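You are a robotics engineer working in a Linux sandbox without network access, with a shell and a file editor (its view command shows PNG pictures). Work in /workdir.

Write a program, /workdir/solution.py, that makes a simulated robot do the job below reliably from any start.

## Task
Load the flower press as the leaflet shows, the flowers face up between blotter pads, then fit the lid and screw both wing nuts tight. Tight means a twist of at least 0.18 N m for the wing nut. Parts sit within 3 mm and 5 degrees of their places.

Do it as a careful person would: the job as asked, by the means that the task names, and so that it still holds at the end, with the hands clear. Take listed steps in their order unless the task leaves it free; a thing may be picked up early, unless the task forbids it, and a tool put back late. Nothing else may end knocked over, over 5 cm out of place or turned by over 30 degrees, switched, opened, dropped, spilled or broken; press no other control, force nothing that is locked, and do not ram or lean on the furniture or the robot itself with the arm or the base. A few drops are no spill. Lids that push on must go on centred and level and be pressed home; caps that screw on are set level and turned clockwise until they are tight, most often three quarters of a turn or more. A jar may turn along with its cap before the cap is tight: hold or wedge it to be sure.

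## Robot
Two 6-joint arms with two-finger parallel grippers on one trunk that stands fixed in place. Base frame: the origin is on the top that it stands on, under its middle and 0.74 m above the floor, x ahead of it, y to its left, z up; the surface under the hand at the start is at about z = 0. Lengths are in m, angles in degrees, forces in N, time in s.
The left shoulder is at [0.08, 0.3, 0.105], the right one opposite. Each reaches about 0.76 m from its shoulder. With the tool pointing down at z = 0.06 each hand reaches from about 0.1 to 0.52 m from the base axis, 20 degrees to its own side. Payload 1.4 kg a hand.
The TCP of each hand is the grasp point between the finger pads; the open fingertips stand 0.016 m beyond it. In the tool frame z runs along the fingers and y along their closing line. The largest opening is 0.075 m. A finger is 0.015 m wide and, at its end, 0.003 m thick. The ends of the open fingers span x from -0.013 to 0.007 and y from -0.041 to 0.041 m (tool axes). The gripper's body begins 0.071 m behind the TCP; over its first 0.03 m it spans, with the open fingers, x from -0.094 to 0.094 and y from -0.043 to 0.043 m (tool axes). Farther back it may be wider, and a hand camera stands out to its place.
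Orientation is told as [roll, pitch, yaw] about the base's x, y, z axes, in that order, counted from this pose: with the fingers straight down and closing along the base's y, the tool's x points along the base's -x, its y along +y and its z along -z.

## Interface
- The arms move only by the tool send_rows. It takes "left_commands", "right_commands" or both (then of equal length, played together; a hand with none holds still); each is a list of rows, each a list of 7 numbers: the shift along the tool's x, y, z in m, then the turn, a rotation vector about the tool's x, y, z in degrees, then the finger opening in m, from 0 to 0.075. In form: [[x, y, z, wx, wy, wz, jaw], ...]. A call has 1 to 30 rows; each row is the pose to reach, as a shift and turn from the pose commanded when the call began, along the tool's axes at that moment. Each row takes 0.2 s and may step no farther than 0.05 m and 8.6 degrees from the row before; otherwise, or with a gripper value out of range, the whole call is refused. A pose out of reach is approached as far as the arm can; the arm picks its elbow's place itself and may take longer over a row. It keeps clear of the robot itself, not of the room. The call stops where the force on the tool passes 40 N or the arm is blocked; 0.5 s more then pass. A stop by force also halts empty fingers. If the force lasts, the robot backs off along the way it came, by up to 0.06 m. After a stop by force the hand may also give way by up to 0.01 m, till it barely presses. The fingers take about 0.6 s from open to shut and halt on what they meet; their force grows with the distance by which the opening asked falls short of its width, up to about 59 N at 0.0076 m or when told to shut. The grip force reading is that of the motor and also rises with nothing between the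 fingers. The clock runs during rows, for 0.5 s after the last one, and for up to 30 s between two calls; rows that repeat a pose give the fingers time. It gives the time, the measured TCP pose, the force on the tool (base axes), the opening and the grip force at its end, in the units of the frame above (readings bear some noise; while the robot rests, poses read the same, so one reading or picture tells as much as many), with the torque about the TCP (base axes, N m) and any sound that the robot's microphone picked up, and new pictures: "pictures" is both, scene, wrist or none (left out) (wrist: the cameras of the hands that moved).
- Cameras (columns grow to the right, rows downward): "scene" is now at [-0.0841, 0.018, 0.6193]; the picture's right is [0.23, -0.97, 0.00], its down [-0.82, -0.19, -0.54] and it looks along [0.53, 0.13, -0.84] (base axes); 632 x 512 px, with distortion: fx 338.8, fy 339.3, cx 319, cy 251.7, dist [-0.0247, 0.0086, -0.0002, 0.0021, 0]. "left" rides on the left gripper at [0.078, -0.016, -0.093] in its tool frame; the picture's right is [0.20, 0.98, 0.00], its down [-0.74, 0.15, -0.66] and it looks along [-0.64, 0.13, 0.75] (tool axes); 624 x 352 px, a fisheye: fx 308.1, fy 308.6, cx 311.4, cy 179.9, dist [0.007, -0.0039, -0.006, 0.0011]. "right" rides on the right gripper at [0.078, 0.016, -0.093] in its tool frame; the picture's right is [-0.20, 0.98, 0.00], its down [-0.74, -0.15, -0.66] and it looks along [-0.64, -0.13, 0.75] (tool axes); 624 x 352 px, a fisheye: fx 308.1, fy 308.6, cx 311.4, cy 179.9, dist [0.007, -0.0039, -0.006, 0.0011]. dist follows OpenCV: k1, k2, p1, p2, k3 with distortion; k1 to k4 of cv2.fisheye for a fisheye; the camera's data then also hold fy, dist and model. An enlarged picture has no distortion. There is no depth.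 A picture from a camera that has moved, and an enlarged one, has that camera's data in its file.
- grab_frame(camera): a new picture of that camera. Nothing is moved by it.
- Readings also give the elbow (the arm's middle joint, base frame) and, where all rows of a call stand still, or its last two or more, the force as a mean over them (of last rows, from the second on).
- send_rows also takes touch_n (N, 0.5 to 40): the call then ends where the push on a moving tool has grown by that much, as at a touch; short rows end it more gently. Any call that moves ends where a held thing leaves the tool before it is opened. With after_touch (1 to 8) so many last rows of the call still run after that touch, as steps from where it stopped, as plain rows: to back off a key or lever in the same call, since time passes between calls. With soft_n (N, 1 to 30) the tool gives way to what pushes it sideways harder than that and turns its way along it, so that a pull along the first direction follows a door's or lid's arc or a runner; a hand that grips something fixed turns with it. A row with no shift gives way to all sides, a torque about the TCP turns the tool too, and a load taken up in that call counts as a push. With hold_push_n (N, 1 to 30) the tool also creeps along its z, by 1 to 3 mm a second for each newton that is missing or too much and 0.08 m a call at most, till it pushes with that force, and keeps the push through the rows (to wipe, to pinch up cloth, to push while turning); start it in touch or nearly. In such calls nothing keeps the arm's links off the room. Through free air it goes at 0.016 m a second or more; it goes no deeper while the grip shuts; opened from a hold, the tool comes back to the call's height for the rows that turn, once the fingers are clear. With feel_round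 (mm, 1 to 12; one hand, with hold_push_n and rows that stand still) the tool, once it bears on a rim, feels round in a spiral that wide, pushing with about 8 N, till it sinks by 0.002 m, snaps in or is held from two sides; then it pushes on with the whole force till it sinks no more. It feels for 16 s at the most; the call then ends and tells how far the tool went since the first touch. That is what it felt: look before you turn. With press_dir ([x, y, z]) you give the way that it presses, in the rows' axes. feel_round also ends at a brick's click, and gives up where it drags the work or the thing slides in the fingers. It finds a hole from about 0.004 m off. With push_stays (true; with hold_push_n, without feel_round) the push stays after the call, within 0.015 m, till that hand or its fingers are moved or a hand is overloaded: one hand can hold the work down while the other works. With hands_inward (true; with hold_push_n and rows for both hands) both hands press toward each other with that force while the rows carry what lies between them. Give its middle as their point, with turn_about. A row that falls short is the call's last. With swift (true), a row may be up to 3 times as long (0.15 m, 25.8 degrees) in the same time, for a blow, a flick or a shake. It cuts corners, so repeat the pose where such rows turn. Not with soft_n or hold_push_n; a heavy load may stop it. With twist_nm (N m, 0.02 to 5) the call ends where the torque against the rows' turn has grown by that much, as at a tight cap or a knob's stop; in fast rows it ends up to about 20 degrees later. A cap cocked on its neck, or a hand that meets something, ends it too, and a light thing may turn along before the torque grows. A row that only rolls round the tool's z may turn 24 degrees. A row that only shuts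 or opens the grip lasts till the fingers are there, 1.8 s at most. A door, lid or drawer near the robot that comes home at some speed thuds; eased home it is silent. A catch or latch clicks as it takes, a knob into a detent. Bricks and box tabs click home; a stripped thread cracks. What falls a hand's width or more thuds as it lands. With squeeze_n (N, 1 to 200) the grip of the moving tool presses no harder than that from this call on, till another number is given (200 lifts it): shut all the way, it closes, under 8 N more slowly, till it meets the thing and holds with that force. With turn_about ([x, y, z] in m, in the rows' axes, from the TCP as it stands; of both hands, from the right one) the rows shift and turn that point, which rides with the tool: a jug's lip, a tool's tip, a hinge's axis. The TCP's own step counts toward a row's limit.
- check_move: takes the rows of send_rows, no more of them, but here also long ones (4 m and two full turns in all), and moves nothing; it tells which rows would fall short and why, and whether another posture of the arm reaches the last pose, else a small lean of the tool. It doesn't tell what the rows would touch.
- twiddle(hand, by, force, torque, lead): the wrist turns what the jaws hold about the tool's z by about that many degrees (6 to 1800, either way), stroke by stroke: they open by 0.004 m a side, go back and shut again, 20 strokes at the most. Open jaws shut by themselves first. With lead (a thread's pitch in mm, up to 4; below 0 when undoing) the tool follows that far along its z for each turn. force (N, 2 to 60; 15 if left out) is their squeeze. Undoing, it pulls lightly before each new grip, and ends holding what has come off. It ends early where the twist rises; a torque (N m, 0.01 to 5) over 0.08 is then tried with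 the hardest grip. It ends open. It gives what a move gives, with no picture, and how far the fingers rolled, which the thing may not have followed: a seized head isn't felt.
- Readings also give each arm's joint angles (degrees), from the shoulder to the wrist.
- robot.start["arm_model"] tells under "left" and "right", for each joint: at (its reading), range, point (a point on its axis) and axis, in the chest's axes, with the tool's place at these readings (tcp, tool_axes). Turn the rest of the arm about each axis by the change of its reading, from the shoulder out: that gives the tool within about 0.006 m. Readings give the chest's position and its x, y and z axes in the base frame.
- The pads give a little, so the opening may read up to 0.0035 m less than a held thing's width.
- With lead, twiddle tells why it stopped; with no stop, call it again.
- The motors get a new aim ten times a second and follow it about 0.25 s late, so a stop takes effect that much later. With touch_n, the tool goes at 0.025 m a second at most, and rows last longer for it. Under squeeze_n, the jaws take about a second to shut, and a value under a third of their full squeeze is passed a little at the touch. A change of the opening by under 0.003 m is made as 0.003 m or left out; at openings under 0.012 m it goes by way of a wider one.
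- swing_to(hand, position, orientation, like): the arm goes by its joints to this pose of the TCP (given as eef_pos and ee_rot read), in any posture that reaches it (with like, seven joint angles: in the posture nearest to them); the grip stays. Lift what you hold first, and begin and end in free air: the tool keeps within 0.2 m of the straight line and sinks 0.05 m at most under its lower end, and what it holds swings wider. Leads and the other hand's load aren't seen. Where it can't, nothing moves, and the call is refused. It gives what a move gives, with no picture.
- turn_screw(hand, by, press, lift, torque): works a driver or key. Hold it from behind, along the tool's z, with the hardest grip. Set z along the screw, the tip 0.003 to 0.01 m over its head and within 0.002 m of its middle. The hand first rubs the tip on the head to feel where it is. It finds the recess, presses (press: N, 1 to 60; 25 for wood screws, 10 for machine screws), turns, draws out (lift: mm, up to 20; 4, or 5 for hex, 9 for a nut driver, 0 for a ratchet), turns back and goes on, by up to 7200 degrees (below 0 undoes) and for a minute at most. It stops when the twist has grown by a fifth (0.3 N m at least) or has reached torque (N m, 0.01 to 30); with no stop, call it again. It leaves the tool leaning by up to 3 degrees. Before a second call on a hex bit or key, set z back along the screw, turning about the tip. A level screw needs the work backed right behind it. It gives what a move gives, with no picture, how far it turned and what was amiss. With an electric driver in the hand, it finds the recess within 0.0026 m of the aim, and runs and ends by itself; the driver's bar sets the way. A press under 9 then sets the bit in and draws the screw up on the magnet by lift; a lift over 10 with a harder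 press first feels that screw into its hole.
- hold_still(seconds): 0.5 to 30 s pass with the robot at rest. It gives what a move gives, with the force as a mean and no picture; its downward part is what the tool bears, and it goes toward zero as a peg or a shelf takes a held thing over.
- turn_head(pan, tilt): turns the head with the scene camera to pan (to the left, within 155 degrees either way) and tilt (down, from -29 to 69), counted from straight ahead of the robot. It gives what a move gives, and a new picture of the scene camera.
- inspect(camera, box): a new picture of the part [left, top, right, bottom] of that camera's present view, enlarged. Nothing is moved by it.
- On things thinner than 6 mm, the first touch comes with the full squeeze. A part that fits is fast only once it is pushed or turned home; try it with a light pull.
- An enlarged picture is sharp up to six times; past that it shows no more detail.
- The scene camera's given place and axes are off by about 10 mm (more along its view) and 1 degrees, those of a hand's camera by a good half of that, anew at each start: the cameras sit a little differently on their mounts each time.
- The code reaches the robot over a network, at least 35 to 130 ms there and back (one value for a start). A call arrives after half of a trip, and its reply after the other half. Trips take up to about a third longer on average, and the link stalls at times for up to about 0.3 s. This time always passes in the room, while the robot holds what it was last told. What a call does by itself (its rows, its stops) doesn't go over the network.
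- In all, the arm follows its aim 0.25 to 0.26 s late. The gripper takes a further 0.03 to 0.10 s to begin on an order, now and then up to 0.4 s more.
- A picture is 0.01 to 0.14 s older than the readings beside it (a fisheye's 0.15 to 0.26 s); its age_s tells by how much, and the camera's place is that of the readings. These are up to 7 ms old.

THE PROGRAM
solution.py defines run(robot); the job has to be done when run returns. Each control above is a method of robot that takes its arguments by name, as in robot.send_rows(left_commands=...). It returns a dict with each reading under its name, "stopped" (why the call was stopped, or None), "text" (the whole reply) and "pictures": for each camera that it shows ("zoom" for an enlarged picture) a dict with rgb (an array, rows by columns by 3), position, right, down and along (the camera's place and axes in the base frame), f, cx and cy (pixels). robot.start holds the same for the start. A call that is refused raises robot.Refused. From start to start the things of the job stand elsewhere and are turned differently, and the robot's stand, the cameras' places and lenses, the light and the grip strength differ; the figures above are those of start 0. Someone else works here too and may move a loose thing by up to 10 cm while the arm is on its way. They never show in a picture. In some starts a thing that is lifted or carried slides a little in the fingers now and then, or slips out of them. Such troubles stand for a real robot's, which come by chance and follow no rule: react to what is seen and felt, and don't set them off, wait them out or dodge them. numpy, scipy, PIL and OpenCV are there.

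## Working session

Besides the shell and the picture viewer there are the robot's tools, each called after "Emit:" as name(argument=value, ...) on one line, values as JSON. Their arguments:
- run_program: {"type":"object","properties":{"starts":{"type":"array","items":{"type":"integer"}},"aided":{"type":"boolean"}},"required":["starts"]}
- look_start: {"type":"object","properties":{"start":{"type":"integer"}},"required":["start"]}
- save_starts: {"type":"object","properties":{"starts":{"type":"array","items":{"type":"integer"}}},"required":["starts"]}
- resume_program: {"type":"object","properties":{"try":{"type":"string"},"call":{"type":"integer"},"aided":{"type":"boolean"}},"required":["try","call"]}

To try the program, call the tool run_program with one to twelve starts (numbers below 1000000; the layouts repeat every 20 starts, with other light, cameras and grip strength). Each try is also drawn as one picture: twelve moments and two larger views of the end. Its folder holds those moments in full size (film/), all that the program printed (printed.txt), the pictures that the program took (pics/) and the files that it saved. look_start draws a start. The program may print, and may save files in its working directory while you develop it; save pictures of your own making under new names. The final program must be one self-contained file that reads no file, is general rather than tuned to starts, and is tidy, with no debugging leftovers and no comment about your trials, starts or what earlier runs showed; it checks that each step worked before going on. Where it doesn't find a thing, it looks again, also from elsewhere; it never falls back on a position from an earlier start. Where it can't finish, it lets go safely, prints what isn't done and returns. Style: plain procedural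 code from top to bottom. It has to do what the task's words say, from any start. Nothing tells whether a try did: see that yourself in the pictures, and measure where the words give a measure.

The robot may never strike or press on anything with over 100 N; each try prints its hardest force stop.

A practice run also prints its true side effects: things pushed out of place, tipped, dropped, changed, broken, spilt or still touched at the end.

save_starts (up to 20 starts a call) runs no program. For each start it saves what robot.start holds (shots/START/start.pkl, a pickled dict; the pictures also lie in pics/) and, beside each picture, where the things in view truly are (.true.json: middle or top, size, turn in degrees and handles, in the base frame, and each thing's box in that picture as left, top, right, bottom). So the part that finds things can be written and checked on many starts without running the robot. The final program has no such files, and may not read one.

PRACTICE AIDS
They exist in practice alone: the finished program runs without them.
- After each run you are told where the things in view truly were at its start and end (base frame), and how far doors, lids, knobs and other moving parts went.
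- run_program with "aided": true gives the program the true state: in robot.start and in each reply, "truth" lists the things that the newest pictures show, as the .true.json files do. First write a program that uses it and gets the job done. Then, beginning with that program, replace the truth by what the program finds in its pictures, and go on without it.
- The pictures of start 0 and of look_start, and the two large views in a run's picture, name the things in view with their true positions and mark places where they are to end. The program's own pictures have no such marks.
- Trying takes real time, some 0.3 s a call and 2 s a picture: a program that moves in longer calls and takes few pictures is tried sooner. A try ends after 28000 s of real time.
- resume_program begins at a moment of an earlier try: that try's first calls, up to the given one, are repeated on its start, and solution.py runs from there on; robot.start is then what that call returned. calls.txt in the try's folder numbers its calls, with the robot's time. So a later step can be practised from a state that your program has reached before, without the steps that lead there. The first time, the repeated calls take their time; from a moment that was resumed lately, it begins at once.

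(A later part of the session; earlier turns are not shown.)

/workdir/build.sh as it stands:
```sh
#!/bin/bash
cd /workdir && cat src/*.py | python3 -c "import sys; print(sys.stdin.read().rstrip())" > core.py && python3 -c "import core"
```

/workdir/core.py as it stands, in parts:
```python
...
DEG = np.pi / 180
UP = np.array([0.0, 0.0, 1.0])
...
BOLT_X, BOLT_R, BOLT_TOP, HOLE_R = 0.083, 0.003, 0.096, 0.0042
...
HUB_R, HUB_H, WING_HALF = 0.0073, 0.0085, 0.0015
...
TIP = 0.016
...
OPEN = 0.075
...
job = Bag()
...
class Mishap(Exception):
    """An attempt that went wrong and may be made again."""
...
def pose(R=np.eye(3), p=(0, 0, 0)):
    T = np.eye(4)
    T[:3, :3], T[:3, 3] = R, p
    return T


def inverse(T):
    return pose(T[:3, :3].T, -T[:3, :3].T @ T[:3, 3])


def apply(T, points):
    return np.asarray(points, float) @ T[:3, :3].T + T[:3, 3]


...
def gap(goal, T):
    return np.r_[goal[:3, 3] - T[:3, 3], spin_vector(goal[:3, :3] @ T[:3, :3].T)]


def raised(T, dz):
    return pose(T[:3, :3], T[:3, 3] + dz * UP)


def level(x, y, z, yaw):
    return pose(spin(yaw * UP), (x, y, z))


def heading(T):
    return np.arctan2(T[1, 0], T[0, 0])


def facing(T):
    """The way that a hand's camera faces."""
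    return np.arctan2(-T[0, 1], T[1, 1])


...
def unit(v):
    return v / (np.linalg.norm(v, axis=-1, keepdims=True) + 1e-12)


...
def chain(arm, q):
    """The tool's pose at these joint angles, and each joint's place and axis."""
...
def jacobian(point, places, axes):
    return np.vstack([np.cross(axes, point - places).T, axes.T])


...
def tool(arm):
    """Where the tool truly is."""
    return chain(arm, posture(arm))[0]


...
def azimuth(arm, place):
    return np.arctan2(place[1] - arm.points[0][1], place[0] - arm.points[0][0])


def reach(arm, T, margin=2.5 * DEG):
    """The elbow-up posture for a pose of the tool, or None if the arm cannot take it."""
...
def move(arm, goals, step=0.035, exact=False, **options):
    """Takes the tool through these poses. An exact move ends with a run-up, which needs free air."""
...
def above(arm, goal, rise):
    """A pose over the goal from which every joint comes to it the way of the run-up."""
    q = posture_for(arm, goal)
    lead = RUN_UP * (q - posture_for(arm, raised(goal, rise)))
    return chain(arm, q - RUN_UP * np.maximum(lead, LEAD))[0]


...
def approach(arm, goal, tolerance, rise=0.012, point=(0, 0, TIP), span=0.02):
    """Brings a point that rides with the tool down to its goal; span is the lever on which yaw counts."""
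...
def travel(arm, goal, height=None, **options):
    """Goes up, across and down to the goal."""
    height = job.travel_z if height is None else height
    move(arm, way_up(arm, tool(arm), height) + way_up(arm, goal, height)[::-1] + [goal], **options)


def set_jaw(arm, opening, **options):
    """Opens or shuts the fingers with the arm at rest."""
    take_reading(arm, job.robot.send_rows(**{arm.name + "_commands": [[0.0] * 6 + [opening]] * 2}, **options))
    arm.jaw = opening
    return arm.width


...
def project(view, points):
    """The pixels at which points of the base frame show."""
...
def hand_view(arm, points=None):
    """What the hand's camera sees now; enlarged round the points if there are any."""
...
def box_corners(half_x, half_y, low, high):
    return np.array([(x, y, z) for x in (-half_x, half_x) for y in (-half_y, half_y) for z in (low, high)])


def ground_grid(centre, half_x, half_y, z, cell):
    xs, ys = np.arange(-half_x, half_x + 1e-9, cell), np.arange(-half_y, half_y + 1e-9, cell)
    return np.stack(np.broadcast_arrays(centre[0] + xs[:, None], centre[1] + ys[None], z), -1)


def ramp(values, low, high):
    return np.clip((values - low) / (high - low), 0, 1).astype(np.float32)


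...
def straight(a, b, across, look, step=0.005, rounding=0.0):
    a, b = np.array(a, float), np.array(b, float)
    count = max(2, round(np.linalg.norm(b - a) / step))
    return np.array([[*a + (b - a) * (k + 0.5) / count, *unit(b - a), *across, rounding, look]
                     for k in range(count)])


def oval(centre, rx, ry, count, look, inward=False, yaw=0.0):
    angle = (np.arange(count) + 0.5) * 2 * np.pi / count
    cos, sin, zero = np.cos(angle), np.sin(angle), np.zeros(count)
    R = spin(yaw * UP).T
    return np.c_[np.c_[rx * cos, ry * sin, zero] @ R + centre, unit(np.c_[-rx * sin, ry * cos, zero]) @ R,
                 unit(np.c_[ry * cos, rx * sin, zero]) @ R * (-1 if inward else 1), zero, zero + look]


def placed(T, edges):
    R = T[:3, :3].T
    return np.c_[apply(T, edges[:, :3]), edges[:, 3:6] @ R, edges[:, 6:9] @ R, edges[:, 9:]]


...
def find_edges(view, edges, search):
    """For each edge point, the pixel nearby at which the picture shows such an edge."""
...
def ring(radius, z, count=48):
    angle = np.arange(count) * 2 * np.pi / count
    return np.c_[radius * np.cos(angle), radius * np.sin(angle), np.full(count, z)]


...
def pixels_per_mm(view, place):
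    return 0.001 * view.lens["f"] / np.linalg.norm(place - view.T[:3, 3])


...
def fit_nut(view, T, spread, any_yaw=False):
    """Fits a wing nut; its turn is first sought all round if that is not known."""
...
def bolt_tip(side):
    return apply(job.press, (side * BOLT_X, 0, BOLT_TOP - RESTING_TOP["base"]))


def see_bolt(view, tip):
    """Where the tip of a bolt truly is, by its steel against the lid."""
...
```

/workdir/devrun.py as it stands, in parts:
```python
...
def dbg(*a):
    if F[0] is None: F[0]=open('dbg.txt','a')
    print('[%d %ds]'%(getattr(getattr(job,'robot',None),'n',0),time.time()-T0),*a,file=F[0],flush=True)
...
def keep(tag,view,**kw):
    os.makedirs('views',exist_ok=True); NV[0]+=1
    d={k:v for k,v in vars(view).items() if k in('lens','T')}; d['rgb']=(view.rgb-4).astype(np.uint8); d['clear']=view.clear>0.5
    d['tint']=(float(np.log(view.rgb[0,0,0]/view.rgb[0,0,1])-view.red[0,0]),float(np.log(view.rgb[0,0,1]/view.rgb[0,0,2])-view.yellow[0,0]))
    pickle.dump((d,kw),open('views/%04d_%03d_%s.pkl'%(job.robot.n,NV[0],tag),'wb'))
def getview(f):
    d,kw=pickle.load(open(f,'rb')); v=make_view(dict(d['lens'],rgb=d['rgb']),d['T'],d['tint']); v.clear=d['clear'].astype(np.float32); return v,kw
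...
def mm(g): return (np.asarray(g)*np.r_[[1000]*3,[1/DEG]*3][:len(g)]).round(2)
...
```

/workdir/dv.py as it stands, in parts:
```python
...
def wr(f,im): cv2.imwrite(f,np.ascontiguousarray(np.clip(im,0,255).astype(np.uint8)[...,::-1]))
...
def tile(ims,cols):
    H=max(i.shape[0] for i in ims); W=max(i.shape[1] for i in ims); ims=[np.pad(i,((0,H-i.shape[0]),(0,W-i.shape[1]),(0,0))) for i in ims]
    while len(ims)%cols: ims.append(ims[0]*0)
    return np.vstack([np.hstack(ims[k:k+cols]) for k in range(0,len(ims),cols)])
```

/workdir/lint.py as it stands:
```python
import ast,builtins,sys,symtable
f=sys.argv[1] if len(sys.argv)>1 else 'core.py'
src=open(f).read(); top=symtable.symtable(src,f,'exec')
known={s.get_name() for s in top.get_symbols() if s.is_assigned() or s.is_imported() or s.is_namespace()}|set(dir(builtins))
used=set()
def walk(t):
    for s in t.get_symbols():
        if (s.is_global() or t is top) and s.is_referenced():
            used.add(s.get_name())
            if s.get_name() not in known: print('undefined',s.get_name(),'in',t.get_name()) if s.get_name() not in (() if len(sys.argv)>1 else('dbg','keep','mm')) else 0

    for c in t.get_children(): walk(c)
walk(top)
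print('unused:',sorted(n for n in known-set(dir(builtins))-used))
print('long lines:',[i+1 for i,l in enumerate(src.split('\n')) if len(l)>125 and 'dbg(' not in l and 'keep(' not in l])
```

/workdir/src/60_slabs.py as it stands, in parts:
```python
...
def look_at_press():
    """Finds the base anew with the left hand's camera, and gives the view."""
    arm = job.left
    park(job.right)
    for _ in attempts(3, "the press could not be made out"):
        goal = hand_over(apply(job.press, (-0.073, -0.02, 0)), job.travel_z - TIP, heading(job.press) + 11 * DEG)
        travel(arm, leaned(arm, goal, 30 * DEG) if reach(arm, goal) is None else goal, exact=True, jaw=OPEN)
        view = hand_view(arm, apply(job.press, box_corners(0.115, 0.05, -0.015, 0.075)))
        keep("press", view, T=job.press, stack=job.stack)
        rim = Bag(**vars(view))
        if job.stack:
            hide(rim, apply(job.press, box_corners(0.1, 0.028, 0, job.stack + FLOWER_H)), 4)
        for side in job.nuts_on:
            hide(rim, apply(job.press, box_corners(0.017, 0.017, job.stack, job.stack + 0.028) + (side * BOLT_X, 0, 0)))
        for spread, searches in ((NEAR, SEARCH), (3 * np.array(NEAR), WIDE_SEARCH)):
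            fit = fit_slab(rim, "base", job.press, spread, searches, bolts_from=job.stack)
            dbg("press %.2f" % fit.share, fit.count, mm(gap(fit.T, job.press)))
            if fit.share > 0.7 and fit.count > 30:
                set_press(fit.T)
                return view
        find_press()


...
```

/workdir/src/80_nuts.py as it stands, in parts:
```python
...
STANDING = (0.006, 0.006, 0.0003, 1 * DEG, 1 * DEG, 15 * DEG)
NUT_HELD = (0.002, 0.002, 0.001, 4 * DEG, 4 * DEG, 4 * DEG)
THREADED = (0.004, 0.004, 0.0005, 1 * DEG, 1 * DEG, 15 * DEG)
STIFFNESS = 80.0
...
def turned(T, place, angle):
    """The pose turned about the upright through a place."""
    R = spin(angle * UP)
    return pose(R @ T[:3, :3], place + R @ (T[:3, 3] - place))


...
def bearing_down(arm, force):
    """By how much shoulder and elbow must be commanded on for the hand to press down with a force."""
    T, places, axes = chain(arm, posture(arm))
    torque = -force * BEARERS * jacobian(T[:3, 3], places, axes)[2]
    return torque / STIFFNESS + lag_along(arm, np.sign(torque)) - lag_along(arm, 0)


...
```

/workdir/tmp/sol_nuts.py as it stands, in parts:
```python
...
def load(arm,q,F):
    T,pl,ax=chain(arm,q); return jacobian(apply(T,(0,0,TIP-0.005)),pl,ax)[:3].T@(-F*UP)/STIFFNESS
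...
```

```bash
cd /workdir && cat src/80_nuts.py src/90_run.py; cat devrun.py; cat tmp/sol_nuts.py; cat tmp/sol_full.py; cat tmp/nl.sh
```

```text
# ---------------------------------------------------------------- wing nuts

PITCH = 0.001
NUT_LEAN = 12 * DEG
NUT_JAW, WING_JAW = 0.046, 0.06
STANDING = (0.006, 0.006, 0.0003, 1 * DEG, 1 * DEG, 15 * DEG)
NUT_HELD = (0.002, 0.002, 0.001, 4 * DEG, 4 * DEG, 4 * DEG)
THREADED = (0.004, 0.004, 0.0005, 1 * DEG, 1 * DEG, 15 * DEG)
STIFFNESS = 80.0
BEARERS = np.array([0, 1, 1, 0, 0, 0])


def see_nut(arm, T, spread, any_yaw=False):
    """Fits a nut near this pose in a close picture from a hand."""
    view = hand_view(arm, box_corners(0.03, 0.03, -0.008, 0.025) + T[:3, 3])
    fit = fit_nut(view, T, spread, any_yaw)
    keep("nut", view, T0=T, T=fit.T)
    dbg("nut %.2f %.2f" % (fit.cover, fit.snug), mm(gap(fit.T, T)), mm(fit.T[:3, 3]), "yaw %.0f" % (heading(fit.T) / DEG))
    if fit.cover < 0.8 or fit.snug < 0.6:
        raise Mishap("the nut is not where it was")
    return fit.T


def nut_grip(arm, nut, T):
    points, way, options = obstacles(nut), azimuth(arm, T[:3, 3]), []
    for turn in wrap(heading(T) - way, np.pi) + np.array([-np.pi, 0, np.pi]):
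        for lean in np.arange(0, 25, 4) * DEG:
            grip = hand_over(T[:3, 3], T[2, 3] + 0.0015, way + turn, lean)
            cost = 0.1 * abs(turn) + 3 * abs(lean - NUT_LEAN) + crowding(arm, grip, NUT_JAW, points)
            options.append(Bag(T=grip, arm=arm, cost=cost))
    return first_in_reach(arm, options, 4 * DEG)


def take_nut(arm, nut):
    """Picks up a nut by its hub; gives its pose in the hand."""
    T = level(*nut.p[:2], BOARD_TOP, azimuth(arm, nut.p))
    for looks in range(4):
        grip = nut_grip(arm, nut, T)
        if grip is None:
            raise Mishap("the nut lies out of reach")
        if looks == 3 or looks and np.linalg.norm(gap(grip.T, tool(arm))[3:]) < 12 * DEG:
            break
        travel(arm, above(arm, grip.T, 0.03), exact=True, jaw=NUT_JAW)
        T = see_nut(arm, T, STANDING, not looks)
    dbg("grip cost %.1f lean %.0f" % (grip.cost, tilt(grip.T) / DEG))
    approach(arm, grip.T, 0.0008, 0.014)
    width = set_jaw(arm, 0.0, squeeze_n=30)
    if abs(width - 2 * HUB_R + 0.0007) > 0.002:
        raise Mishap("the nut was not gripped")
    hold = inverse(tool(arm)) @ T
    hold[1, 3] = 0
    return hold


def turned(T, place, angle):
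    """The pose turned about the upright through a place."""
    R = spin(angle * UP)
    return pose(R @ T[:3, :3], place + R @ (T[:3, 3] - place))


def arc(T, place, angle, drift=np.zeros(3)):
    """Poses that turn the tool about the upright through a place, which drifts meanwhile."""
    count = int(abs(angle) / (7 * DEG)) + 1
    return [nudged(turned(T, place, share * angle), np.r_[share * drift, 0, 0, 0]) for share in np.arange(1, count + 1) / count]


def bolt_tip(side):
    return apply(job.press, (side * BOLT_X, 0, BOLT_TOP - RESTING_TOP["base"]))


def see_bolt(view, tip):
    """Where the tip of a bolt truly is, by its steel against the lid."""
    away = unit((tip - view.T[:3, 3]) * [1, 1, 0])
    end = oval((0, 0, 0), 0.0019, 0.0019, 30, RED_ENDS, True)
    edges = [straight(-0.007 * UP, -0.002 * UP, side * np.cross(away, UP), RED_ENDS, 0.0005, -0.95 * BOLT_R) for side in (-1, 1)]
    fit = fit_shape(view, pose(p=tip), np.vstack(edges + [end[unit(end[:, :3]) @ away > 0.6]]),
                    (0.003, 0.003, 1e-5, 1e-3, 1e-3, 1e-3), WIDE_SEARCH)
    dbg("bolt %.2f" % fit.share, fit.count, mm(fit.T[:3, 3] - tip))
    if fit.share < 0.6 or fit.count < 18:
        raise Mishap("the bolt is not where it was")
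    return fit.T[:3, 3]


def bearing_down(arm, force):
    """By how much shoulder and elbow must be commanded on for the hand to press down with a force."""
    T, places, axes = chain(arm, posture(arm))
    torque = -force * BEARERS * jacobian(T[:3, 3], places, axes)[2]
    return torque / STIFFNESS + lag_along(arm, np.sign(torque)) - lag_along(arm, 0)


def wiggle(arm, width):
    """Presses down lightly while the wrist goes round twice, so that a nut finds the bolt's tip."""
    rest = arm.motor + lag_along(arm, 0)
    sway, push = lag_along(arm, 1) - lag_along(arm, 0) + width, bearing_down(arm, 5)
    rounds = [rest + push + sway * (0, 0, 0, np.cos(angle), np.sin(angle), 0) for angle in np.arange(20) * 36 * DEG]
    play(arm, [rest + push] * 2 + rounds + [rest + push] * 2)
    play(arm, [arm.motor + lag_along(arm, 0)])


def set_nut_on(side, hold, aside=np.zeros(3)):
    """Carries the held nut to a bolt and lowers it on to the thread; gives its pose in the hand."""
    arm, tip = job.left, bolt_tip(side) + aside

    def hover(turn):
        T = pose(p=tip + 0.003 * UP) @ inverse(hold)
        return turned(T, tip, azimuth(arm, tip) + turn - facing(T))

    turn = next((turn for turn in np.arange(90, 0, -10) * DEG if reach(arm, raised(hover(turn), 0.012), 4 * DEG) is not None), 0)
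    travel(arm, above(arm, hover(turn), 0.011), exact=True)
    hold = inverse(tool(arm)) @ see_nut(arm, tool(arm) @ hold, NUT_HELD)
    approach(arm, hover(turn), 0.0005, 0.009, hold[:3, 3])
    move(arm, [raised(tool(arm), -0.008)], 0.002)
    for width in np.array([0.1, 0.4, 0.8, 1.2]) * DEG:
        dbg("sunk", mm((tool(arm) @ hold)[:3, 3] - tip), arm.reply["left_contact_force"])
        if (tool(arm) @ hold)[2, 3] < tip[2] - 0.0024:
            break
        wiggle(arm, width)
    T = see_nut(arm, tool(arm) @ hold, NUT_HELD)
    dbg("sunk", mm(T[:3, 3] - tip), arm.reply["left_contact_force"])
    if T[2, 3] > tip[2] - 0.002:
        raise Mishap("the nut would not go on to its bolt")
    job.nuts_on[side] = Bag(T=T, home=T[:3, 3].copy(), z=T[2, 3])
    return inverse(tool(arm)) @ T


def turn_nut(nut, hold, **options):
    """Turns the held nut clockwise as far as the arm can; tells whether it went all the way."""
    arm = job.left
    T, place = tool(arm), (tool(arm) @ hold)[:3, 3]
    angle = wrap(facing(T) - azimuth(arm, place)) + 90 * DEG
    while angle > 0 and reach(arm, turned(T, place, -angle), 3 * DEG) is None:
        angle -= 3 * DEG
    drift = np.r_[(nut.home - place)[:2], -0.0005 - PITCH * angle / (2 * np.pi)]
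    commands, motor, _ = commands_for(arm, [posture_for(arm, goal) for goal in arc(T, place, -angle, drift)])
    free = send(arm, commands + [commands[-1]] * 2 + [motor + lag_along(arm, 0)], **options)
    nut.z -= PITCH * ((facing(T) - facing(tool(arm)) + 0.5) % (2 * np.pi) - 0.5) / (2 * np.pi)
    nut.T = level(*nut.T[:2, 3], nut.z, heading(tool(arm) @ hold))
    dbg("turned", free, "%.0f" % (angle / DEG), "z %.1f" % (nut.z * 1000), arm.width, arm.reply["left_contact_force"], arm.reply["left_wrist_torque"])
    return free


def grip_on_bolt(nut):
    """Turns the open hand back round a nut and grips its hub or its wing tips; gives the nut's pose in the hand."""
    arm = job.left
    for looks in range(4):
        place = nut.T[:3, 3]
        way = azimuth(arm, place)
        turn = wrap(heading(nut.T) - way - 55 * DEG, 90 * DEG) + 55 * DEG
        if reach(arm, hand_over(place, nut.z + 0.0025, way + turn, NUT_LEAN), 3.5 * DEG) is None:
            turn -= 90 * DEG
        grip = hand_over(place, nut.z + 0.0025, way + turn, NUT_LEAN)
        miss = np.abs(gap(grip @ pose(p=(0, 0, TIP)), tool(arm) @ pose(p=(0, 0, TIP))))
        dbg("   miss", mm(miss))
        if looks and np.all(miss < np.array([0.002, 0.002, 0.0013, 0.05, 0.05, 0.15]) * (1 + 0.2 * (looks - 1))):
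            break
        back = wrap(facing(tool(arm)) - way) - turn
        move(arm, arc(grip, place, back)[::-1] + [grip], exact=True, jaw=WING_JAW)
        nut.T = see_nut(arm, level(*place[:2], nut.z, heading(nut.T)), THREADED)
    width = set_jaw(arm, 0.0, squeeze_n=30)
    if min(abs(width - 2 * HUB_R + 0.0007), abs(width - 0.0325)) > 0.0025:
        raise Mishap("the nut was not gripped")
    hold = inverse(tool(arm)) @ nut.T
    hold[1, 3] = 0
    return hold


def leave_nut(nut):
    """Lifts the open hand off a nut, facing outward, as it reaches highest so."""
    arm, place = job.left, nut.T[:3, 3]
    T = raised(tool(arm), 0.004)
    way = arc(T, place, wrap(azimuth(arm, place) - facing(T)))
    move(arm, way + way_up(arm, way[-1], job.travel_z))
    get_in_step(arm)


def go_to_nut(side):
    """Brings the open hand down round a nut that sits on its bolt."""
    arm, nut, tip = job.left, job.nuts_on[side], bolt_tip(side)
    goal = hand_over(tip, nut.z + 0.022, azimuth(arm, tip), NUT_LEAN)
    travel(arm, goal, exact=True, jaw=WING_JAW)
    nut.T = see_nut(arm, level(*tip[:2], nut.z, 0), THREADED, True)
    nut.home = nut.T[:3, 3].copy()
    move(arm, [hand_over(nut.home, nut.z + 0.005, azimuth(arm, tip), NUT_LEAN)], 0.008)


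def run_down(nut, z):
    """Turns a nut on, stroke by stroke, to a height or until it meets the lid."""
    while nut.z > z:
        free = turn_nut(nut, grip_on_bolt(nut), twist_nm=0.08)
        set_jaw(job.left, WING_JAW)
        if not free:
            break
    leave_nut(nut)
# ---------------------------------------------------------------- the job

def take_stock():
    """Notes where the kit lies, once the arms are calibrated."""
    job.stack, job.top, job.top_kind = 0.0, RESTING_TOP["base"], "base"
    job.layer, job.things, job.nuts_on, job.failures = [], [], {}, []
    job.wanted = {**{colour: 3 for colour in LAYERS}, "nut": 2}
    base, lid = (next(mark.T for mark in job.marks if mark.kind == kind) for kind in ("base", "lid"))
    set_press(base)
    job.slabs = {"lid": [lid], "pad": [fit.T for fit in find_slabs(scene_view, "pad", 4, [base, lid])]}
    places = np.array([T[:2, 3] for T in [base, lid, *job.slabs["pad"]]])
    job.back = places[:, 0].max() + 0.047, places[:, 1].min() - 0.25
    survey(scene_view)
    map_board()
"""dev wrapper: records calls, allows checkpoints."""
import sys; sys.path.insert(0,'/workdir')
from dv import *
import os, traceback
class Rec:
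    def __init__(s,robot):
        s.r=robot; s.start=robot.start; s.Refused=robot.Refused; s.n=0; s.log=[]; s.last=robot.start; s.truth=robot.start.get('truth')
    def __getattr__(s,name):
        f=getattr(s.r,name)
        def g(**kw):
            r=f(**kw); s.n+=1; s.last=r
            if r.get('truth'): s.truth=r['truth']
            s.log.append((s.n,name,kw,{k:v for k,v in r.items() if k not in('pictures','text')}))
            odd=[k for k in r if not any(k.startswith(p) for p in('left_','right_','chest','head','time','text','stopped','pictures','truth')) and 'joints allow' not in k and 'stops so far' not in k]
            if r.get('stopped') or (odd and name!='inspect' and name!='grab_frame'): dbg('!! call',s.n,name,r.get('stopped'),[(k,r[k]) for k in odd])
            return r
        return g
F=[None]; T0=time.time()
def dbg(*a):
    if F[0] is None: F[0]=open('dbg.txt','a')
    print('[%d %ds]'%(getattr(getattr(job,'robot',None),'n',0),time.time()-T0),*a,file=F[0],flush=True)
core.dbg=dbg
def state(): return {k:v for k,v in vars(job).items() if k!='robot'}
def checkpoint(name):
    pickle.dump((job.robot.n,state()),open('ck_%s.pkl'%name,'wb')); dbg('CHECKPOINT',name)
def restore(robot,path):
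    n,st=pickle.load(open(path,'rb')); vars(job).update(st); job.robot=robot; robot.n=n
    for a in job.arms: a.primed=getattr(a,'primed',False)
NV=[0]
def keep(tag,view,**kw):
    os.makedirs('views',exist_ok=True); NV[0]+=1
    d={k:v for k,v in vars(view).items() if k in('lens','T')}; d['rgb']=(view.rgb-4).astype(np.uint8); d['clear']=view.clear>0.5
    d['tint']=(float(np.log(view.rgb[0,0,0]/view.rgb[0,0,1])-view.red[0,0]),float(np.log(view.rgb[0,0,1]/view.rgb[0,0,2])-view.yellow[0,0]))
    pickle.dump((d,kw),open('views/%04d_%03d_%s.pkl'%(job.robot.n,NV[0],tag),'wb'))
def getview(f):
    d,kw=pickle.load(open(f,'rb')); v=make_view(dict(d['lens'],rgb=d['rgb']),d['T'],d['tint']); v.clear=d['clear'].astype(np.float32); return v,kw
def guarded(robot,fn):
    R=Rec(robot)
    try: fn(R)
    except Exception: dbg(traceback.format_exc()); print(traceback.format_exc()[-300:])
    pickle.dump(R.log,open('log.pkl','wb')); pickle.dump(LAGS,open('lags.pkl','wb')); dbg('end cpu',time.process_time())
def spy(name,fn):
    f=getattr(core,name)
    def g(*a,**k):
        r=f(*a,**k); fn(r,*a,**k); return r
    setattr(core,name,g)
core.keep=keep
def mm(g): return (np.asarray(g)*np.r_[[1000]*3,[1/DEG]*3][:len(g)]).round(2)
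core.mm=mm
LAGS=[]
_ll=core.learn_lag
def ll(arm,motor,direction,rate):
    LAGS.append((arm.name,rate,arm.motor.copy(),np.array(direction,float),lag_along(arm,direction)+motor-arm.motor,motor-arm.motor)); _ll(arm,motor,direction,rate)
core.learn_lag=ll
import sys; sys.path.insert(0,'/workdir')
from devrun import *
W=[]
def rec(r,arm,*a,**k):
    W.append((job.robot.n,solve(arm.model,arm.command,arm.motor),arm.motor.copy(),arm.reply['left_contact_force'],arm.reply['left_wrist_torque'],r))
spy('send',rec)
def tr(look=False):
    if look: hand_view(job.left,apply(job.press,box_corners(.11,.05,0,.09)))
    dbg('     T',[(t['name'][-4:],t['centre'],t['yaw'],t['tilt'],t['foot_top_z']) for t in job.robot.truth or [] if t['name'] in('wing nut','press lid','press base')])
def fr(tag):
    a=job.left; dbg(tag,'F',a.reply['left_contact_force'],'M',a.reply['left_wrist_torque'],'w',a.width,'lag',((solve(a.model,a.command,a.motor)-a.motor)/DEG).round(1),'yaw %.1f'%(facing(tool(a))/DEG),mm(apply(tool(a),(0,0,TIP))))
def load(arm,q,F):
    T,pl,ax=chain(arm,q); return jacobian(apply(T,(0,0,TIP-0.005)),pl,ax)[:3].T@(-F*UP)/STIFFNESS
def pushes(nut,limit,count,F=16):
    """bounded pushes"""
    arm=job.left; hold=grip_on_bolt(nut); fr('gripped'); T=tool(arm); place=(T@hold)[:3,3]; q0=posture(arm); m0=arm.motor.copy()
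    for f in (F/2,F): core.send(arm,[m0+lag_along(arm,0)+load(arm,q0,f)]*3); fr('press %d'%f)
    a=0; hit=False
    for k in range(count):
        a=facing(T)-facing(tool(arm)); extra=(3+1.0*k)*DEG
        q=posture_for(arm,turned(T,place,-(a+extra))); c=m0+(q-q0)+lag_along(arm,0)+load(arm,q,F)
        core.send(arm,[c]*4); fr('push %.0f'%(extra/DEG))
        if k%3==2: tr(True)
        if abs(arm.reply['left_wrist_torque'][2])>limit: hit=True; break
    tr(True)
    core.send(arm,[arm.motor+lag_along(arm,0)]*3); fr('unloaded'); nut.T=level(*nut.T[:2,3],nut.z,heading(tool(arm)@hold))
    set_jaw(arm,WING_JAW); fr('open'); return hit
def pressing(nut,twist,F=16):
    arm=job.left; hold=grip_on_bolt(nut); tr(); fr('gripped'); T=tool(arm); place=(T@hold)[:3,3]; q0=posture(arm); m0=arm.motor.copy()
    core.send(arm,[m0+lag_along(arm,0)+load(arm,q0,f) for f in(F/2,F,F,F)]); fr('press')
    angle=wrap(facing(T)-azimuth(arm,place))+90*DEG; n=int(angle/(7*DEG))+1
    path=[posture_for(arm,turned(T,place,-angle*s)) for s in np.arange(1,n+1)/n]
    c=[m0+(q-q0)+lag_along(arm,0)+load(arm,q,F) for q in path]
    free=core.send(arm,c+c[-1:]*2,twist_nm=twist); fr('pressed turn %s'%free); tr(True)
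    nut.z-=PITCH*((facing(T)-facing(tool(arm))+.5)%(2*np.pi)-.5)/(2*np.pi); nut.T=level(*nut.T[:2,3],nut.z,heading(tool(arm)@hold))
    if free: core.send(arm,[arm.motor+lag_along(arm,0)]*3)
    else: take_reading(arm,job.robot.hold_still(seconds=1.0))
    fr('unloaded'); set_jaw(arm,WING_JAW); fr('open')
    if not free:
        arm.command=read_pose(arm.reply,'left'); move(arm,[raised(tool(arm),0.004)]); fr('up'); get_in_step(arm); fr('in step')
    return free
def main(R):
    restore(R,'/workdir/runs/016_start0/ck_lid.pkl'); job.nuts_on={}; job.travel_z=0.14; arm=job.left
    try:
        for side in (1,-1):
            look_at_press()
            nut=find_thing('nut'); hold=take_nut(arm,nut); job.things=[t for t in job.things if t is not nut]; job.wanted['nut']-=1
            hold=set_nut_on(side,hold); tr(); nut=job.nuts_on[side]
            turn_nut(nut,hold); set_jaw(arm,WING_JAW)
            run_down(nut,job.top+0.002); tr(True); checkpoint('nut%d'%side)
        for rnd,side in enumerate((-1,1,-1,1)):
            look_at_press(); tr(); go_to_nut(side); nut=job.nuts_on[side]
            for k in range(3 if rnd==0 else 8):
                if not pressing(nut,0.12): pushes(nut,0.3,8); break
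            leave_nut(nut); checkpoint('round%d'%rnd)
        look_at_press(); tr(); go_to_nut(-1); nut=job.nuts_on[-1]
        pushes(nut,1.2,16,25); leave_nut(nut); look_at_press(); tr()
    finally: pickle.dump(W,open('w.pkl','wb'))
def run(robot): guarded(robot,main)
import sys; sys.path.insert(0,'/workdir')
from devrun import *
def main(R):
    set_up(R); first_survey(); calibrate()
    dbg('misfit',job.misfit.round(1)); checkpoint('cal')
    take_stock(); dbg('things',[(t.kind,tuple(t.p[:2].round(3).tolist()),round(t.score,2)) for t in job.things],[T[:2,3].round(3) for T in job.slabs['pad']])
    for n,colour in enumerate(LAYERS):
        add_slab('pad'); checkpoint('pad%d'%n)
        add_flowers(colour); checkpoint('layer%d'%n)
    add_slab('pad'); checkpoint('pad3')
    add_slab('lid'); checkpoint('lid')
def run(robot): guarded(robot,main)
cut -c1-330 /workdir/runs/$1/dbg.txt | grep -v "glide\|  File\|^   *[~^]" | sed -e "s/('base', //; s/(' lid', /L/; s/(' nut', /N/g; s/, \[0.008, 0.096\])//; s/N\[0.217, 0.07, 0.017\].*//"
```

```bash
cd /workdir && ls -t tmp | head -12; ls runs | tail -12; cat dv.py; cat tmp/v6.py; cat $(ls -t tmp/*.py | head -1)
```

```text
a.png
n5.py
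n4.py
nl.sh
n3.py
sol_nuts.py
v6.py
n2.py
n1.py
v5.py
sol_full.py
src_v1
013_start6
014_start0
015_start0
016_start0
016_start4
016_start6
017_start0
018_start0
019_start0
020_start0
021_start0
022_start0
import sys; sys.path.insert(0,'/workdir')
import core
from core import *
import json, pickle, glob, time, copy
np.set_printoptions(suppress=True,linewidth=170,precision=4)
def load(f):
    p=json.load(open(f.replace('.png','.json'))); p['rgb']=cv2.imread(f)[...,::-1].copy(); return p
def wr(f,im): cv2.imwrite(f,np.ascontiguousarray(np.clip(im,0,255).astype(np.uint8)[...,::-1]))
def canvas(view,sc=1,mask=True):
    im=(view.rgb-4).copy()
    if mask: im[...,2]+=50*(1-view.clear)
    im=np.clip(im,0,255).astype(np.uint8)
    return cv2.resize(im,None,fx=sc,fy=sc,interpolation=cv2.INTER_CUBIC) if sc!=1 else im
def dots(im,view,pts,col=(0,255,0),sc=1,r=0):
    for a in project(view,np.asarray(pts).reshape(-1,3)): cv2.circle(im,tuple(int(v) for v in np.round((a+.5)*sc-.5)),r,col,-1)
def drawslab(im,view,kind,T,col=(0,255,0),sc=1,**o):
    dots(im,view,outline_points(view,placed(T,slab_edges(kind,apply(inverse(T),view.T[:3,3]),**o)))[0],col,sc,1 if sc>1 else 0)
def tile(ims,cols):
    H=max(i.shape[0] for i in ims); W=max(i.shape[1] for i in ims); ims=[np.pad(i,((0,H-i.shape[0]),(0,W-i.shape[1]),(0,0))) for i in ims]
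    while len(ims)%cols: ims.append(ims[0]*0)
    return np.vstack([np.hstack(ims[k:k+cols]) for k in range(0,len(ims),cols)])
from devrun import *
run=sys.argv[1]; ims=[]
for n in sys.argv[2:]:
    f=sorted(glob.glob('runs/%s/views/%04d_*'%(run,int(n))))[-1]
    v,kw=getview(f); im=np.clip((canvas(v)/255.)**.7*270,0,255).astype(np.uint8)
    if f.endswith('_nut.pkl'): dots(im,v,apply(kw['T'],silhouette(v,nut_parts(),kw['T'])),(255,0,0),1,1)
    elif 'lid' in f: drawslab(im,v,'lid',kw['T'])
    s=420/max(im.shape[:2]); ims.append(cv2.resize(im,None,fx=s,fy=s,interpolation=cv2.INTER_AREA))
wr('tmp/a.png',tile(ims,3))
from devrun import *
core.dbg=print
n,st=pickle.load(open('runs/016_start0/ck_lid.pkl','rb')); vars(job).update(st)
ims=[]
for run,a,b,side,res in (('017',390,399,-1,'in'),('018',389,399,1,'chamfer'),('019',389,400,1,'in'),('019',432,437,-1,'in'),('020',389,397,1,'chamfer'),('021',388,404,1,'flat'),('022',388,404,1,'flat')):
    v,kw=getview(glob.glob('runs/%s_start0/views/%04d*'%(run,a))[0]); tip=see_bolt(v,bolt_tip(side))
    v2,kw2=getview(glob.glob('runs/%s_start0/views/%04d*'%(run,b))[0]); away=unit((tip-v.T[:3,3])*[1,1,0]); lat=np.cross(away,UP)
    d=kw2['T'][:3,3]-tip; d0=kw2['T0'][:3,3]-tip
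    print('   ',run,res,'along %.2f lateral %.2f z %.2f'%(d@away*1e3,d@lat*1e3,d[2]*1e3),' by hold: %.2f %.2f'%(d0@away*1e3,d0@lat*1e3))
    c=project(v,tip-0.003*UP).astype(int); im=cv2.resize(np.clip(((v.rgb-4)/255.)**.7*270,0,255)[c[1]-50:c[1]+50,c[0]-50:c[0]+50].astype(np.uint8),None,fx=3,fy=3,interpolation=cv2.INTER_CUBIC)
    for a in project(v,np.vstack([ring(.00285,-.0018,24),ring(.0019,0,16)])+tip): cv2.circle(im,tuple(int(x) for x in ((a-c+50+.5)*3)),1,(0,255,0),-1)
    ims.append(im)
wr('tmp/a.png',tile(ims[:4],4))
```

```bash
cd /workdir && ./build.sh && cat > tmp/n6.py <<'E'
import sys; sys.path.insert(0,'/workdir')
from devrun import *
core.dbg=print
n,st=pickle.load(open('runs/016_start0/ck_lid.pkl','rb')); vars(job).update(st)
ims=[];reds=[]
for run,a,b,side,res in (('017',390,399,-1,'in'),('018',389,399,1,'chamfer'),('019',432,437,-1,'in'),('022',388,404,1,'flat')):
    v,kw=getview(glob.glob('runs/%s_start0/views/%04d*'%(run,a))[0]); tip=see_bolt(v,bolt_tip(side))
    ray=unit(tip-v.T[:3,3]); print('elev',np.degrees(np.arcsin(-ray[2])),'px/mm',pixels_per_mm(v,tip), v.rgb.shape)
    c=project(v,tip-0.003*UP).astype(int); sl=np.s_[c[1]-50:c[1]+50,c[0]-50:c[0]+50]
    im=cv2.resize(np.clip(((v.rgb-4)/255.)**.7*270,0,255)[sl].astype(np.uint8),None,fx=3,fy=3,interpolation=cv2.INTER_CUBIC)
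    r=cv2.resize(np.clip((v.red[sl]+.1)*700,0,255).astype(np.uint8),None,fx=3,fy=3,interpolation=cv2.INTER_CUBIC); r=np.dstack([r]*3)
    for a in project(v,np.vstack([ring(.00285,-.0018,24),ring(.0019,0,16)])+tip): cv2.circle(r,tuple(int(x) for x in ((a-c+50+.5)*3)),1,(0,255,0),-1)
    ims.append(im); reds.append(r)
wr('tmp/a.png',tile(ims+reds,4))
E
python3 tmp/n6.py
```

```text
bolt 0.66 19 [-0.45 -0.28  0.  ]
elev 49.43032412465571 px/mm 6.726623873090537 (624, 624, 3)
bolt 0.69 20 [-1.03 -0.3   0.  ]
elev 50.860605371662466 px/mm 5.700622250530057 (624, 624, 3)
bolt 0.66 19 [-0.37 -0.09  0.  ]
elev 47.96787738218218 px/mm 6.673670962399424 (624, 624, 3)
bolt 0.69 20 [-1.44 -0.53  0.  ]
elev 51.4464680664638 px/mm 5.629429088449433 (624, 624, 3)
```

View /workdir/tmp/a.png

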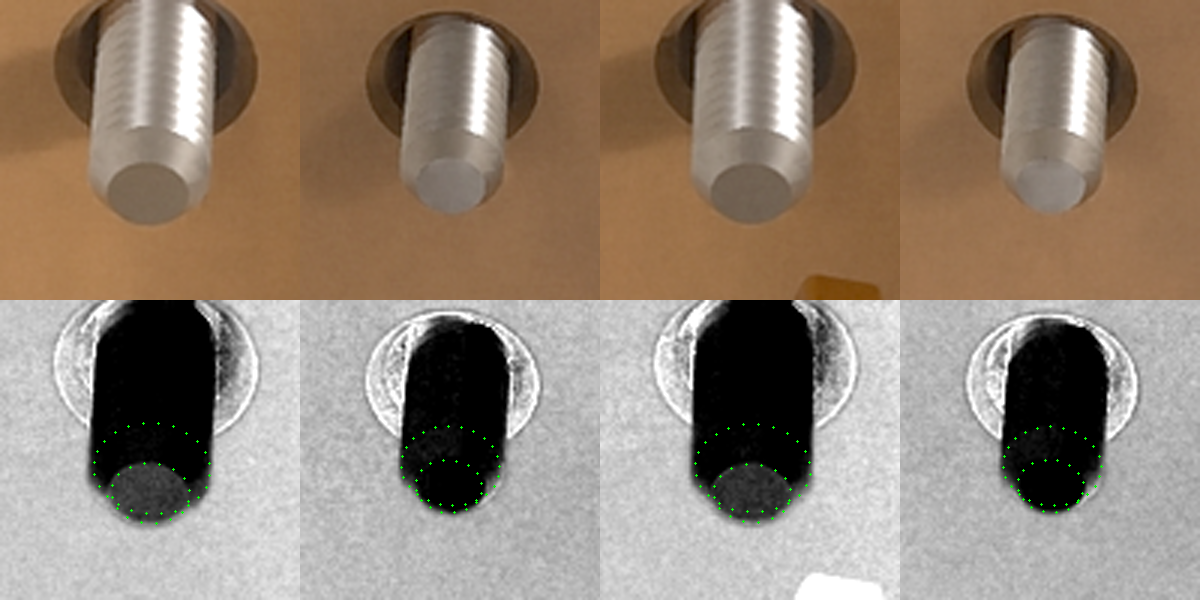

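```bash
cd /workdir && cat > tmp/n7.py <<'E'
import sys; sys.path.insert(0,'/workdir')
from devrun import *
core.dbg=print
n,st=pickle.load(open('runs/016_start0/ck_lid.pkl','rb')); vars(job).update(st)
for run,a,b,side,res in (('017',390,399,-1,'in'),('018',389,399,1,'chamfer'),('022',388,404,1,'flat')):
    v,kw=getview(glob.glob('runs/%s_start0/views/%04d*'%(run,a))[0]); tip=see_bolt(v,bolt_tip(side))
    away = unit((tip - v.T[:3, 3]) * [1, 1, 0])
    end = oval((0, 0, 0), 0.0019, 0.0019, 30, RED_ENDS, True)
    edges = [straight(-0.007 * UP, -0.002 * UP, side * np.cross(away, UP), RED_ENDS, 0.0005, -0.95 * BOLT_R) for side in (-1, 1)]
    E=np.vstack(edges + [end[unit(end[:, :3]) @ away > 0.6]])
    pts,found,nor,us,vis=find_edges(v,placed(pose(p=tip),E),3)
    print((((found-project(v,pts))*nor).sum(1)).round(1),us.astype(int))
E
python3 tmp/n7.py
```

```text
bolt 0.66 19 [-0.45 -0.28  0.  ]
[-2.  -2.  -2.  -2.1 -2.1 -2.  -2.  -2.  -2.  -1.8 -0.3 -0.2 -0.3 -0.2 -0.2 -0.1 -0.1 -0.1 -0.3 -0.2 -0.4 -0.1 -0.2  0.   0.1 -0.2 -0.   0.3  0.4] [1 1 1 1 1 1 1 1 1 1 1 1 1 1 1 1 1 1 1 1 1 1 1 1 1 1 1 1 1]
bolt 0.69 20 [-1.03 -0.3   0.  ]
[-0.8 -0.8 -0.8 -0.8 -0.8 -0.7 -0.6 -0.7 -0.7 -0.6 -1.3 -1.3 -1.4 -1.3 -1.2 -1.1 -1.1 -1.2 -1.3 -0.2  0.2  0.1  0.1  0.2 -0.  -0.3 -0.1 -0.2 -0.3] [1 1 1 1 1 1 1 1 1 1 1 1 1 1 1 1 1 1 1 1 1 1 1 1 1 1 1 1 1]
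bolt 0.69 20 [-1.44 -0.53  0.  ]
[-1.4 -1.2 -1.3 -1.2 -1.2 -1.1 -1.2 -1.4 -1.1 -1.  -0.8 -0.7 -0.7 -0.7 -0.6 -0.5 -0.6 -0.5 -0.2  0.2 -0.   0.   0.  -0.1 -0.1 -0.  -0.  -0.1  0. ] [1 1 1 1 1 1 1 1 1 1 1 1 1 1 1 1 1 1 1 1 1 1 1 1 1 1 1 1 1]
```

```bash
cd /workdir && python3 - <<'E'
import re
s=open('src/80_nuts.py').read()
a=s.index('def see_nut'); b=s.index('def nut_grip')
s=s[:a]+'''def nut_view(arm, place):
    return hand_view(arm, box_corners(0.03, 0.03, -0.015, 0.022) + place)


def see_nut(view, T, spread, any_yaw=False):
    """Fits a nut near this pose."""
    fit = fit_nut(view, T, spread, any_yaw)
    keep("nut", view, T0=T, T=fit.T)
    dbg("nut %.2f %.2f" % (fit.cover, fit.snug), mm(gap(fit.T, T)), mm(fit.T[:3, 3]), "yaw %.0f" % (heading(fit.T) / DEG))
    if fit.cover < 0.8 or fit.snug < 0.6:
        raise Mishap("the nut is not where it was")
    return fit.T


'''+s[b:]
s=s.replace("T = see_nut(arm, T, STANDING, not looks)","T = see_nut(nut_view(arm, T[:3, 3]), T, STANDING, not looks)")
s=s.replace("nut.T = see_nut(arm, level(*place[:2], nut.z, heading(nut.T)), THREADED)","nut.T = see_nut(nut_view(arm, place), level(*place[:2], nut.z, heading(nut.T)), THREADED)")
s=s.replace("nut.T = see_nut(arm, level(*tip[:2], nut.z, 0), THREADED, True)","nut.T = see_nut(nut_view(arm, tip), level(*tip[:2], nut.z, 0), THREADED, True)")
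s=s.replace("oval((0, 0, 0), 0.0019, 0.0019, 30","oval((0, 0, 0), BOLT_END_R, BOLT_END_R, 30").replace("-0.95 * BOLT_R) for side","-BOLT_R) for side")
s=s.replace("PITCH = 0.001\n","PITCH, BOLT_END_R, CHAMFER, CLEARANCE = 0.001, 0.002, 0.0018, 0.00045\n")
a=s.index('def wiggle'); b=s.index('def turn_nut')
s=s[:a]+'''def sinking(offset):
    """How far a nut that is off the middle of a bolt sinks before it rests on the chamfer."""
    return CHAMFER * np.clip(1 - (offset - CLEARANCE) / (BOLT_R - BOLT_END_R), 0, 1)


def set_nut_on(side, hold):
    """Lowers the held nut on to a bolt till it finds the thread; gives its pose in the hand.

    The depth at which a try ends tells how far off it was, and so where to aim next.
    """
    arm, tip = job.left, bolt_tip(side)

    def over(place, turn):
        T = pose(p=place + 0.0012 * UP) @ inverse(hold)
        return turned(T, place, azimuth(arm, tip) + turn - facing(T))

    turn = next((turn for turn in np.arange(90, 0, -10) * DEG if reach(arm, raised(over(tip, turn), 0.014), 4 * DEG) is not None), 0)
    travel(arm, above(arm, over(tip, turn), 0.013), exact=True)
    shifts = ground_grid((0, 0), 0.0025, 0.0025, 0, 0.0001)
    belief = np.exp(-0.5 * (shifts ** 2).sum(-1) / 0.0006 ** 2)
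    for _ in range(12):
        view = nut_view(arm, (tool(arm) @ hold)[:3, 3])
        hold, tip = inverse(tool(arm)) @ see_nut(view, tool(arm) @ hold, NUT_HELD), see_bolt(view, tip)
        aim = tip + shifts.reshape(-1, 3)[cv2.GaussianBlur(belief, (0, 0), 3).argmax()]
        approach(arm, over(aim, turn), 0.0004, 0.009, hold[:3, 3], 0.005)
        move(arm, [raised(tool(arm), -0.007)], 0.002)
        T = tool(arm) @ hold
        dbg("sunk", mm(T[:3, 3] - tip), "aim", mm(aim - tip), arm.reply["left_contact_force"])
        if T[2, 3] < tip[2] - CHAMFER - 0.0005:
            T = see_nut(nut_view(arm, T[:3, 3]), T, NUT_HELD)
            if T[2, 3] < tip[2] - CHAMFER - 0.0004:
                job.nuts_on[side] = Bag(T=T, home=T[:3, 3].copy(), z=T[2, 3])
                return inverse(tool(arm)) @ T
        offset = np.linalg.norm((tip + shifts - T[:3, 3])[..., :2], axis=-1)
        belief *= (0.05 + np.exp(-0.5 * ((tip[2] - T[2, 3] - sinking(offset)) / 0.0006) ** 2)) * (0.1 + ramp(offset, 0.0002, 0.0007))
        move(arm, [raised(tool(arm), 0.008), above(arm, over(tip, turn), 0.013)], 0.004, exact=True)
    raise Mishap("the nut would not go on to its bolt")


'''+s[b:]
s=s.replace("width = set_jaw(arm, 0.0, squeeze_n=30)\n    if abs(width - 2 * HUB_R","width = set_jaw(arm, 0.0, squeeze_n=200)\n    if abs(width - 2 * HUB_R")
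open('src/80_nuts.py','w').write(s)
s=open('src/60_slabs.py').read()
s=s.replace("else goal, exact=True, jaw=OPEN)\n        view = hand_view(arm, apply(job.press, box","else goal, exact=True, jaw=arm.jaw and OPEN)\n        view = hand_view(arm, apply(job.press, box")
open('src/60_slabs.py','w').write(s)
s=open('tmp/sol_nuts.py').read()
s=s.replace("    T,pl,ax=chain(arm,q); return jacobian(apply(T,(0,0,TIP-0.005)),pl,ax)[:3].T@(-F*UP)/STIFFNESS","    return bearing_down(arm,F)")
open('tmp/sol_nuts.py','w').write(s)
E
./build.sh && python3 lint.py; cp tmp/sol_nuts.py solution.py
```

```text
unused: ['add_slab', 'bearing_down', 'calibrate', 'first_survey', 'go_to_nut', 'run_down', 'set_nut_on', 'set_up', 'take_nut', 'take_stock']
long lines: [1236, 1833, 1876, 1894]
```

Emit:
resume_program(try="016_start0", call=377, aided=true)

```text
start 0: the program ran to its end; ended at 1933 s after 401 calls; force stops 0; side effects: none; picture: runs/023_start0/film.png
truly, at the start (base frame, m): press base middle [0.327, 0.12, 0.052], turned -90.0 degrees; blotter pad middle [0.191, 0.36, 0.019], turned -90.0 degrees; yellow chrysanthemum head middle [0.218, -0.026, 0.013], turned 138.0 degrees; yellow chrysanthemum head middle [0.493, -0.238, 0.008], turned -89.0 degrees; yellow chrysanthemum head middle [0.149, 0.006, 0.011], turned -134.0 degrees; blotter pad middle [0.275, 0.36, 0.019], turned -90.0 degrees; purple aster head middle [0.377, -0.24, 0.009], turned 158.0 degrees; purple aster head middle [0.335, -0.025, 0.013], turned -74.0 degrees; purple aster head middle [0.478, -0.151, 0.013], turned -167.0 degrees; blotter pad middle [0.359, 0.36, 0.019], turned -90.0 degrees; pink daisy head middle [0.385, -0.174, 0.013], turned -83.0 degrees; pink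 daisy head middle [0.322, -0.117, 0.013], turned 149.0 degrees; pink daisy head middle [0.418, -0.074, 0.013], turned 89.0 degrees; blotter pad middle [0.443, 0.36, 0.019], turned -90.0 degrees; press lid middle [0.439, 0.12, 0.014], turned -90.0 degrees; wing nut middle [0.219, 0.153, 0.017], turned -133.0 degrees
truly, at the end (base frame, m): press base middle [0.334, 0.145, 0.052], turned -108.0 degrees; blotter pad middle [0.335, 0.145, 0.071], turned 72.0 degrees; blotter pad middle [0.336, 0.146, 0.057], turned -108.0 degrees; blotter pad middle [0.335, 0.145, 0.042], turned -109.0 degrees; blotter pad middle [0.334, 0.144, 0.027], turned -109.0 degrees; press lid middle [0.335, 0.145, 0.08], turned -108.0 degrees; wing nut middle [0.308, 0.066, 0.095], turned 152.0 degrees; wing nut middle [0.36, 0.224, 0.095], turned 109.0 degrees; yellow t-shirt middle [0.279, -0.373, 0.032], its own corners (two of the hem, then the upper outer ends) [[0.275, -0.294, 0.001], [0.283, -0.366, 0.001], [0.181, -0.422, 0.001], [0.356, -0.318, 0.001]], the middle of its top edge [0.257, -0.457, 0.005], 20% lying open; press board middle [0.317, 0.12, 0.008], turned -90.0 degrees; press leaflet middle [0.592, 0.12, 0.133], turned -90.0 degrees
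```

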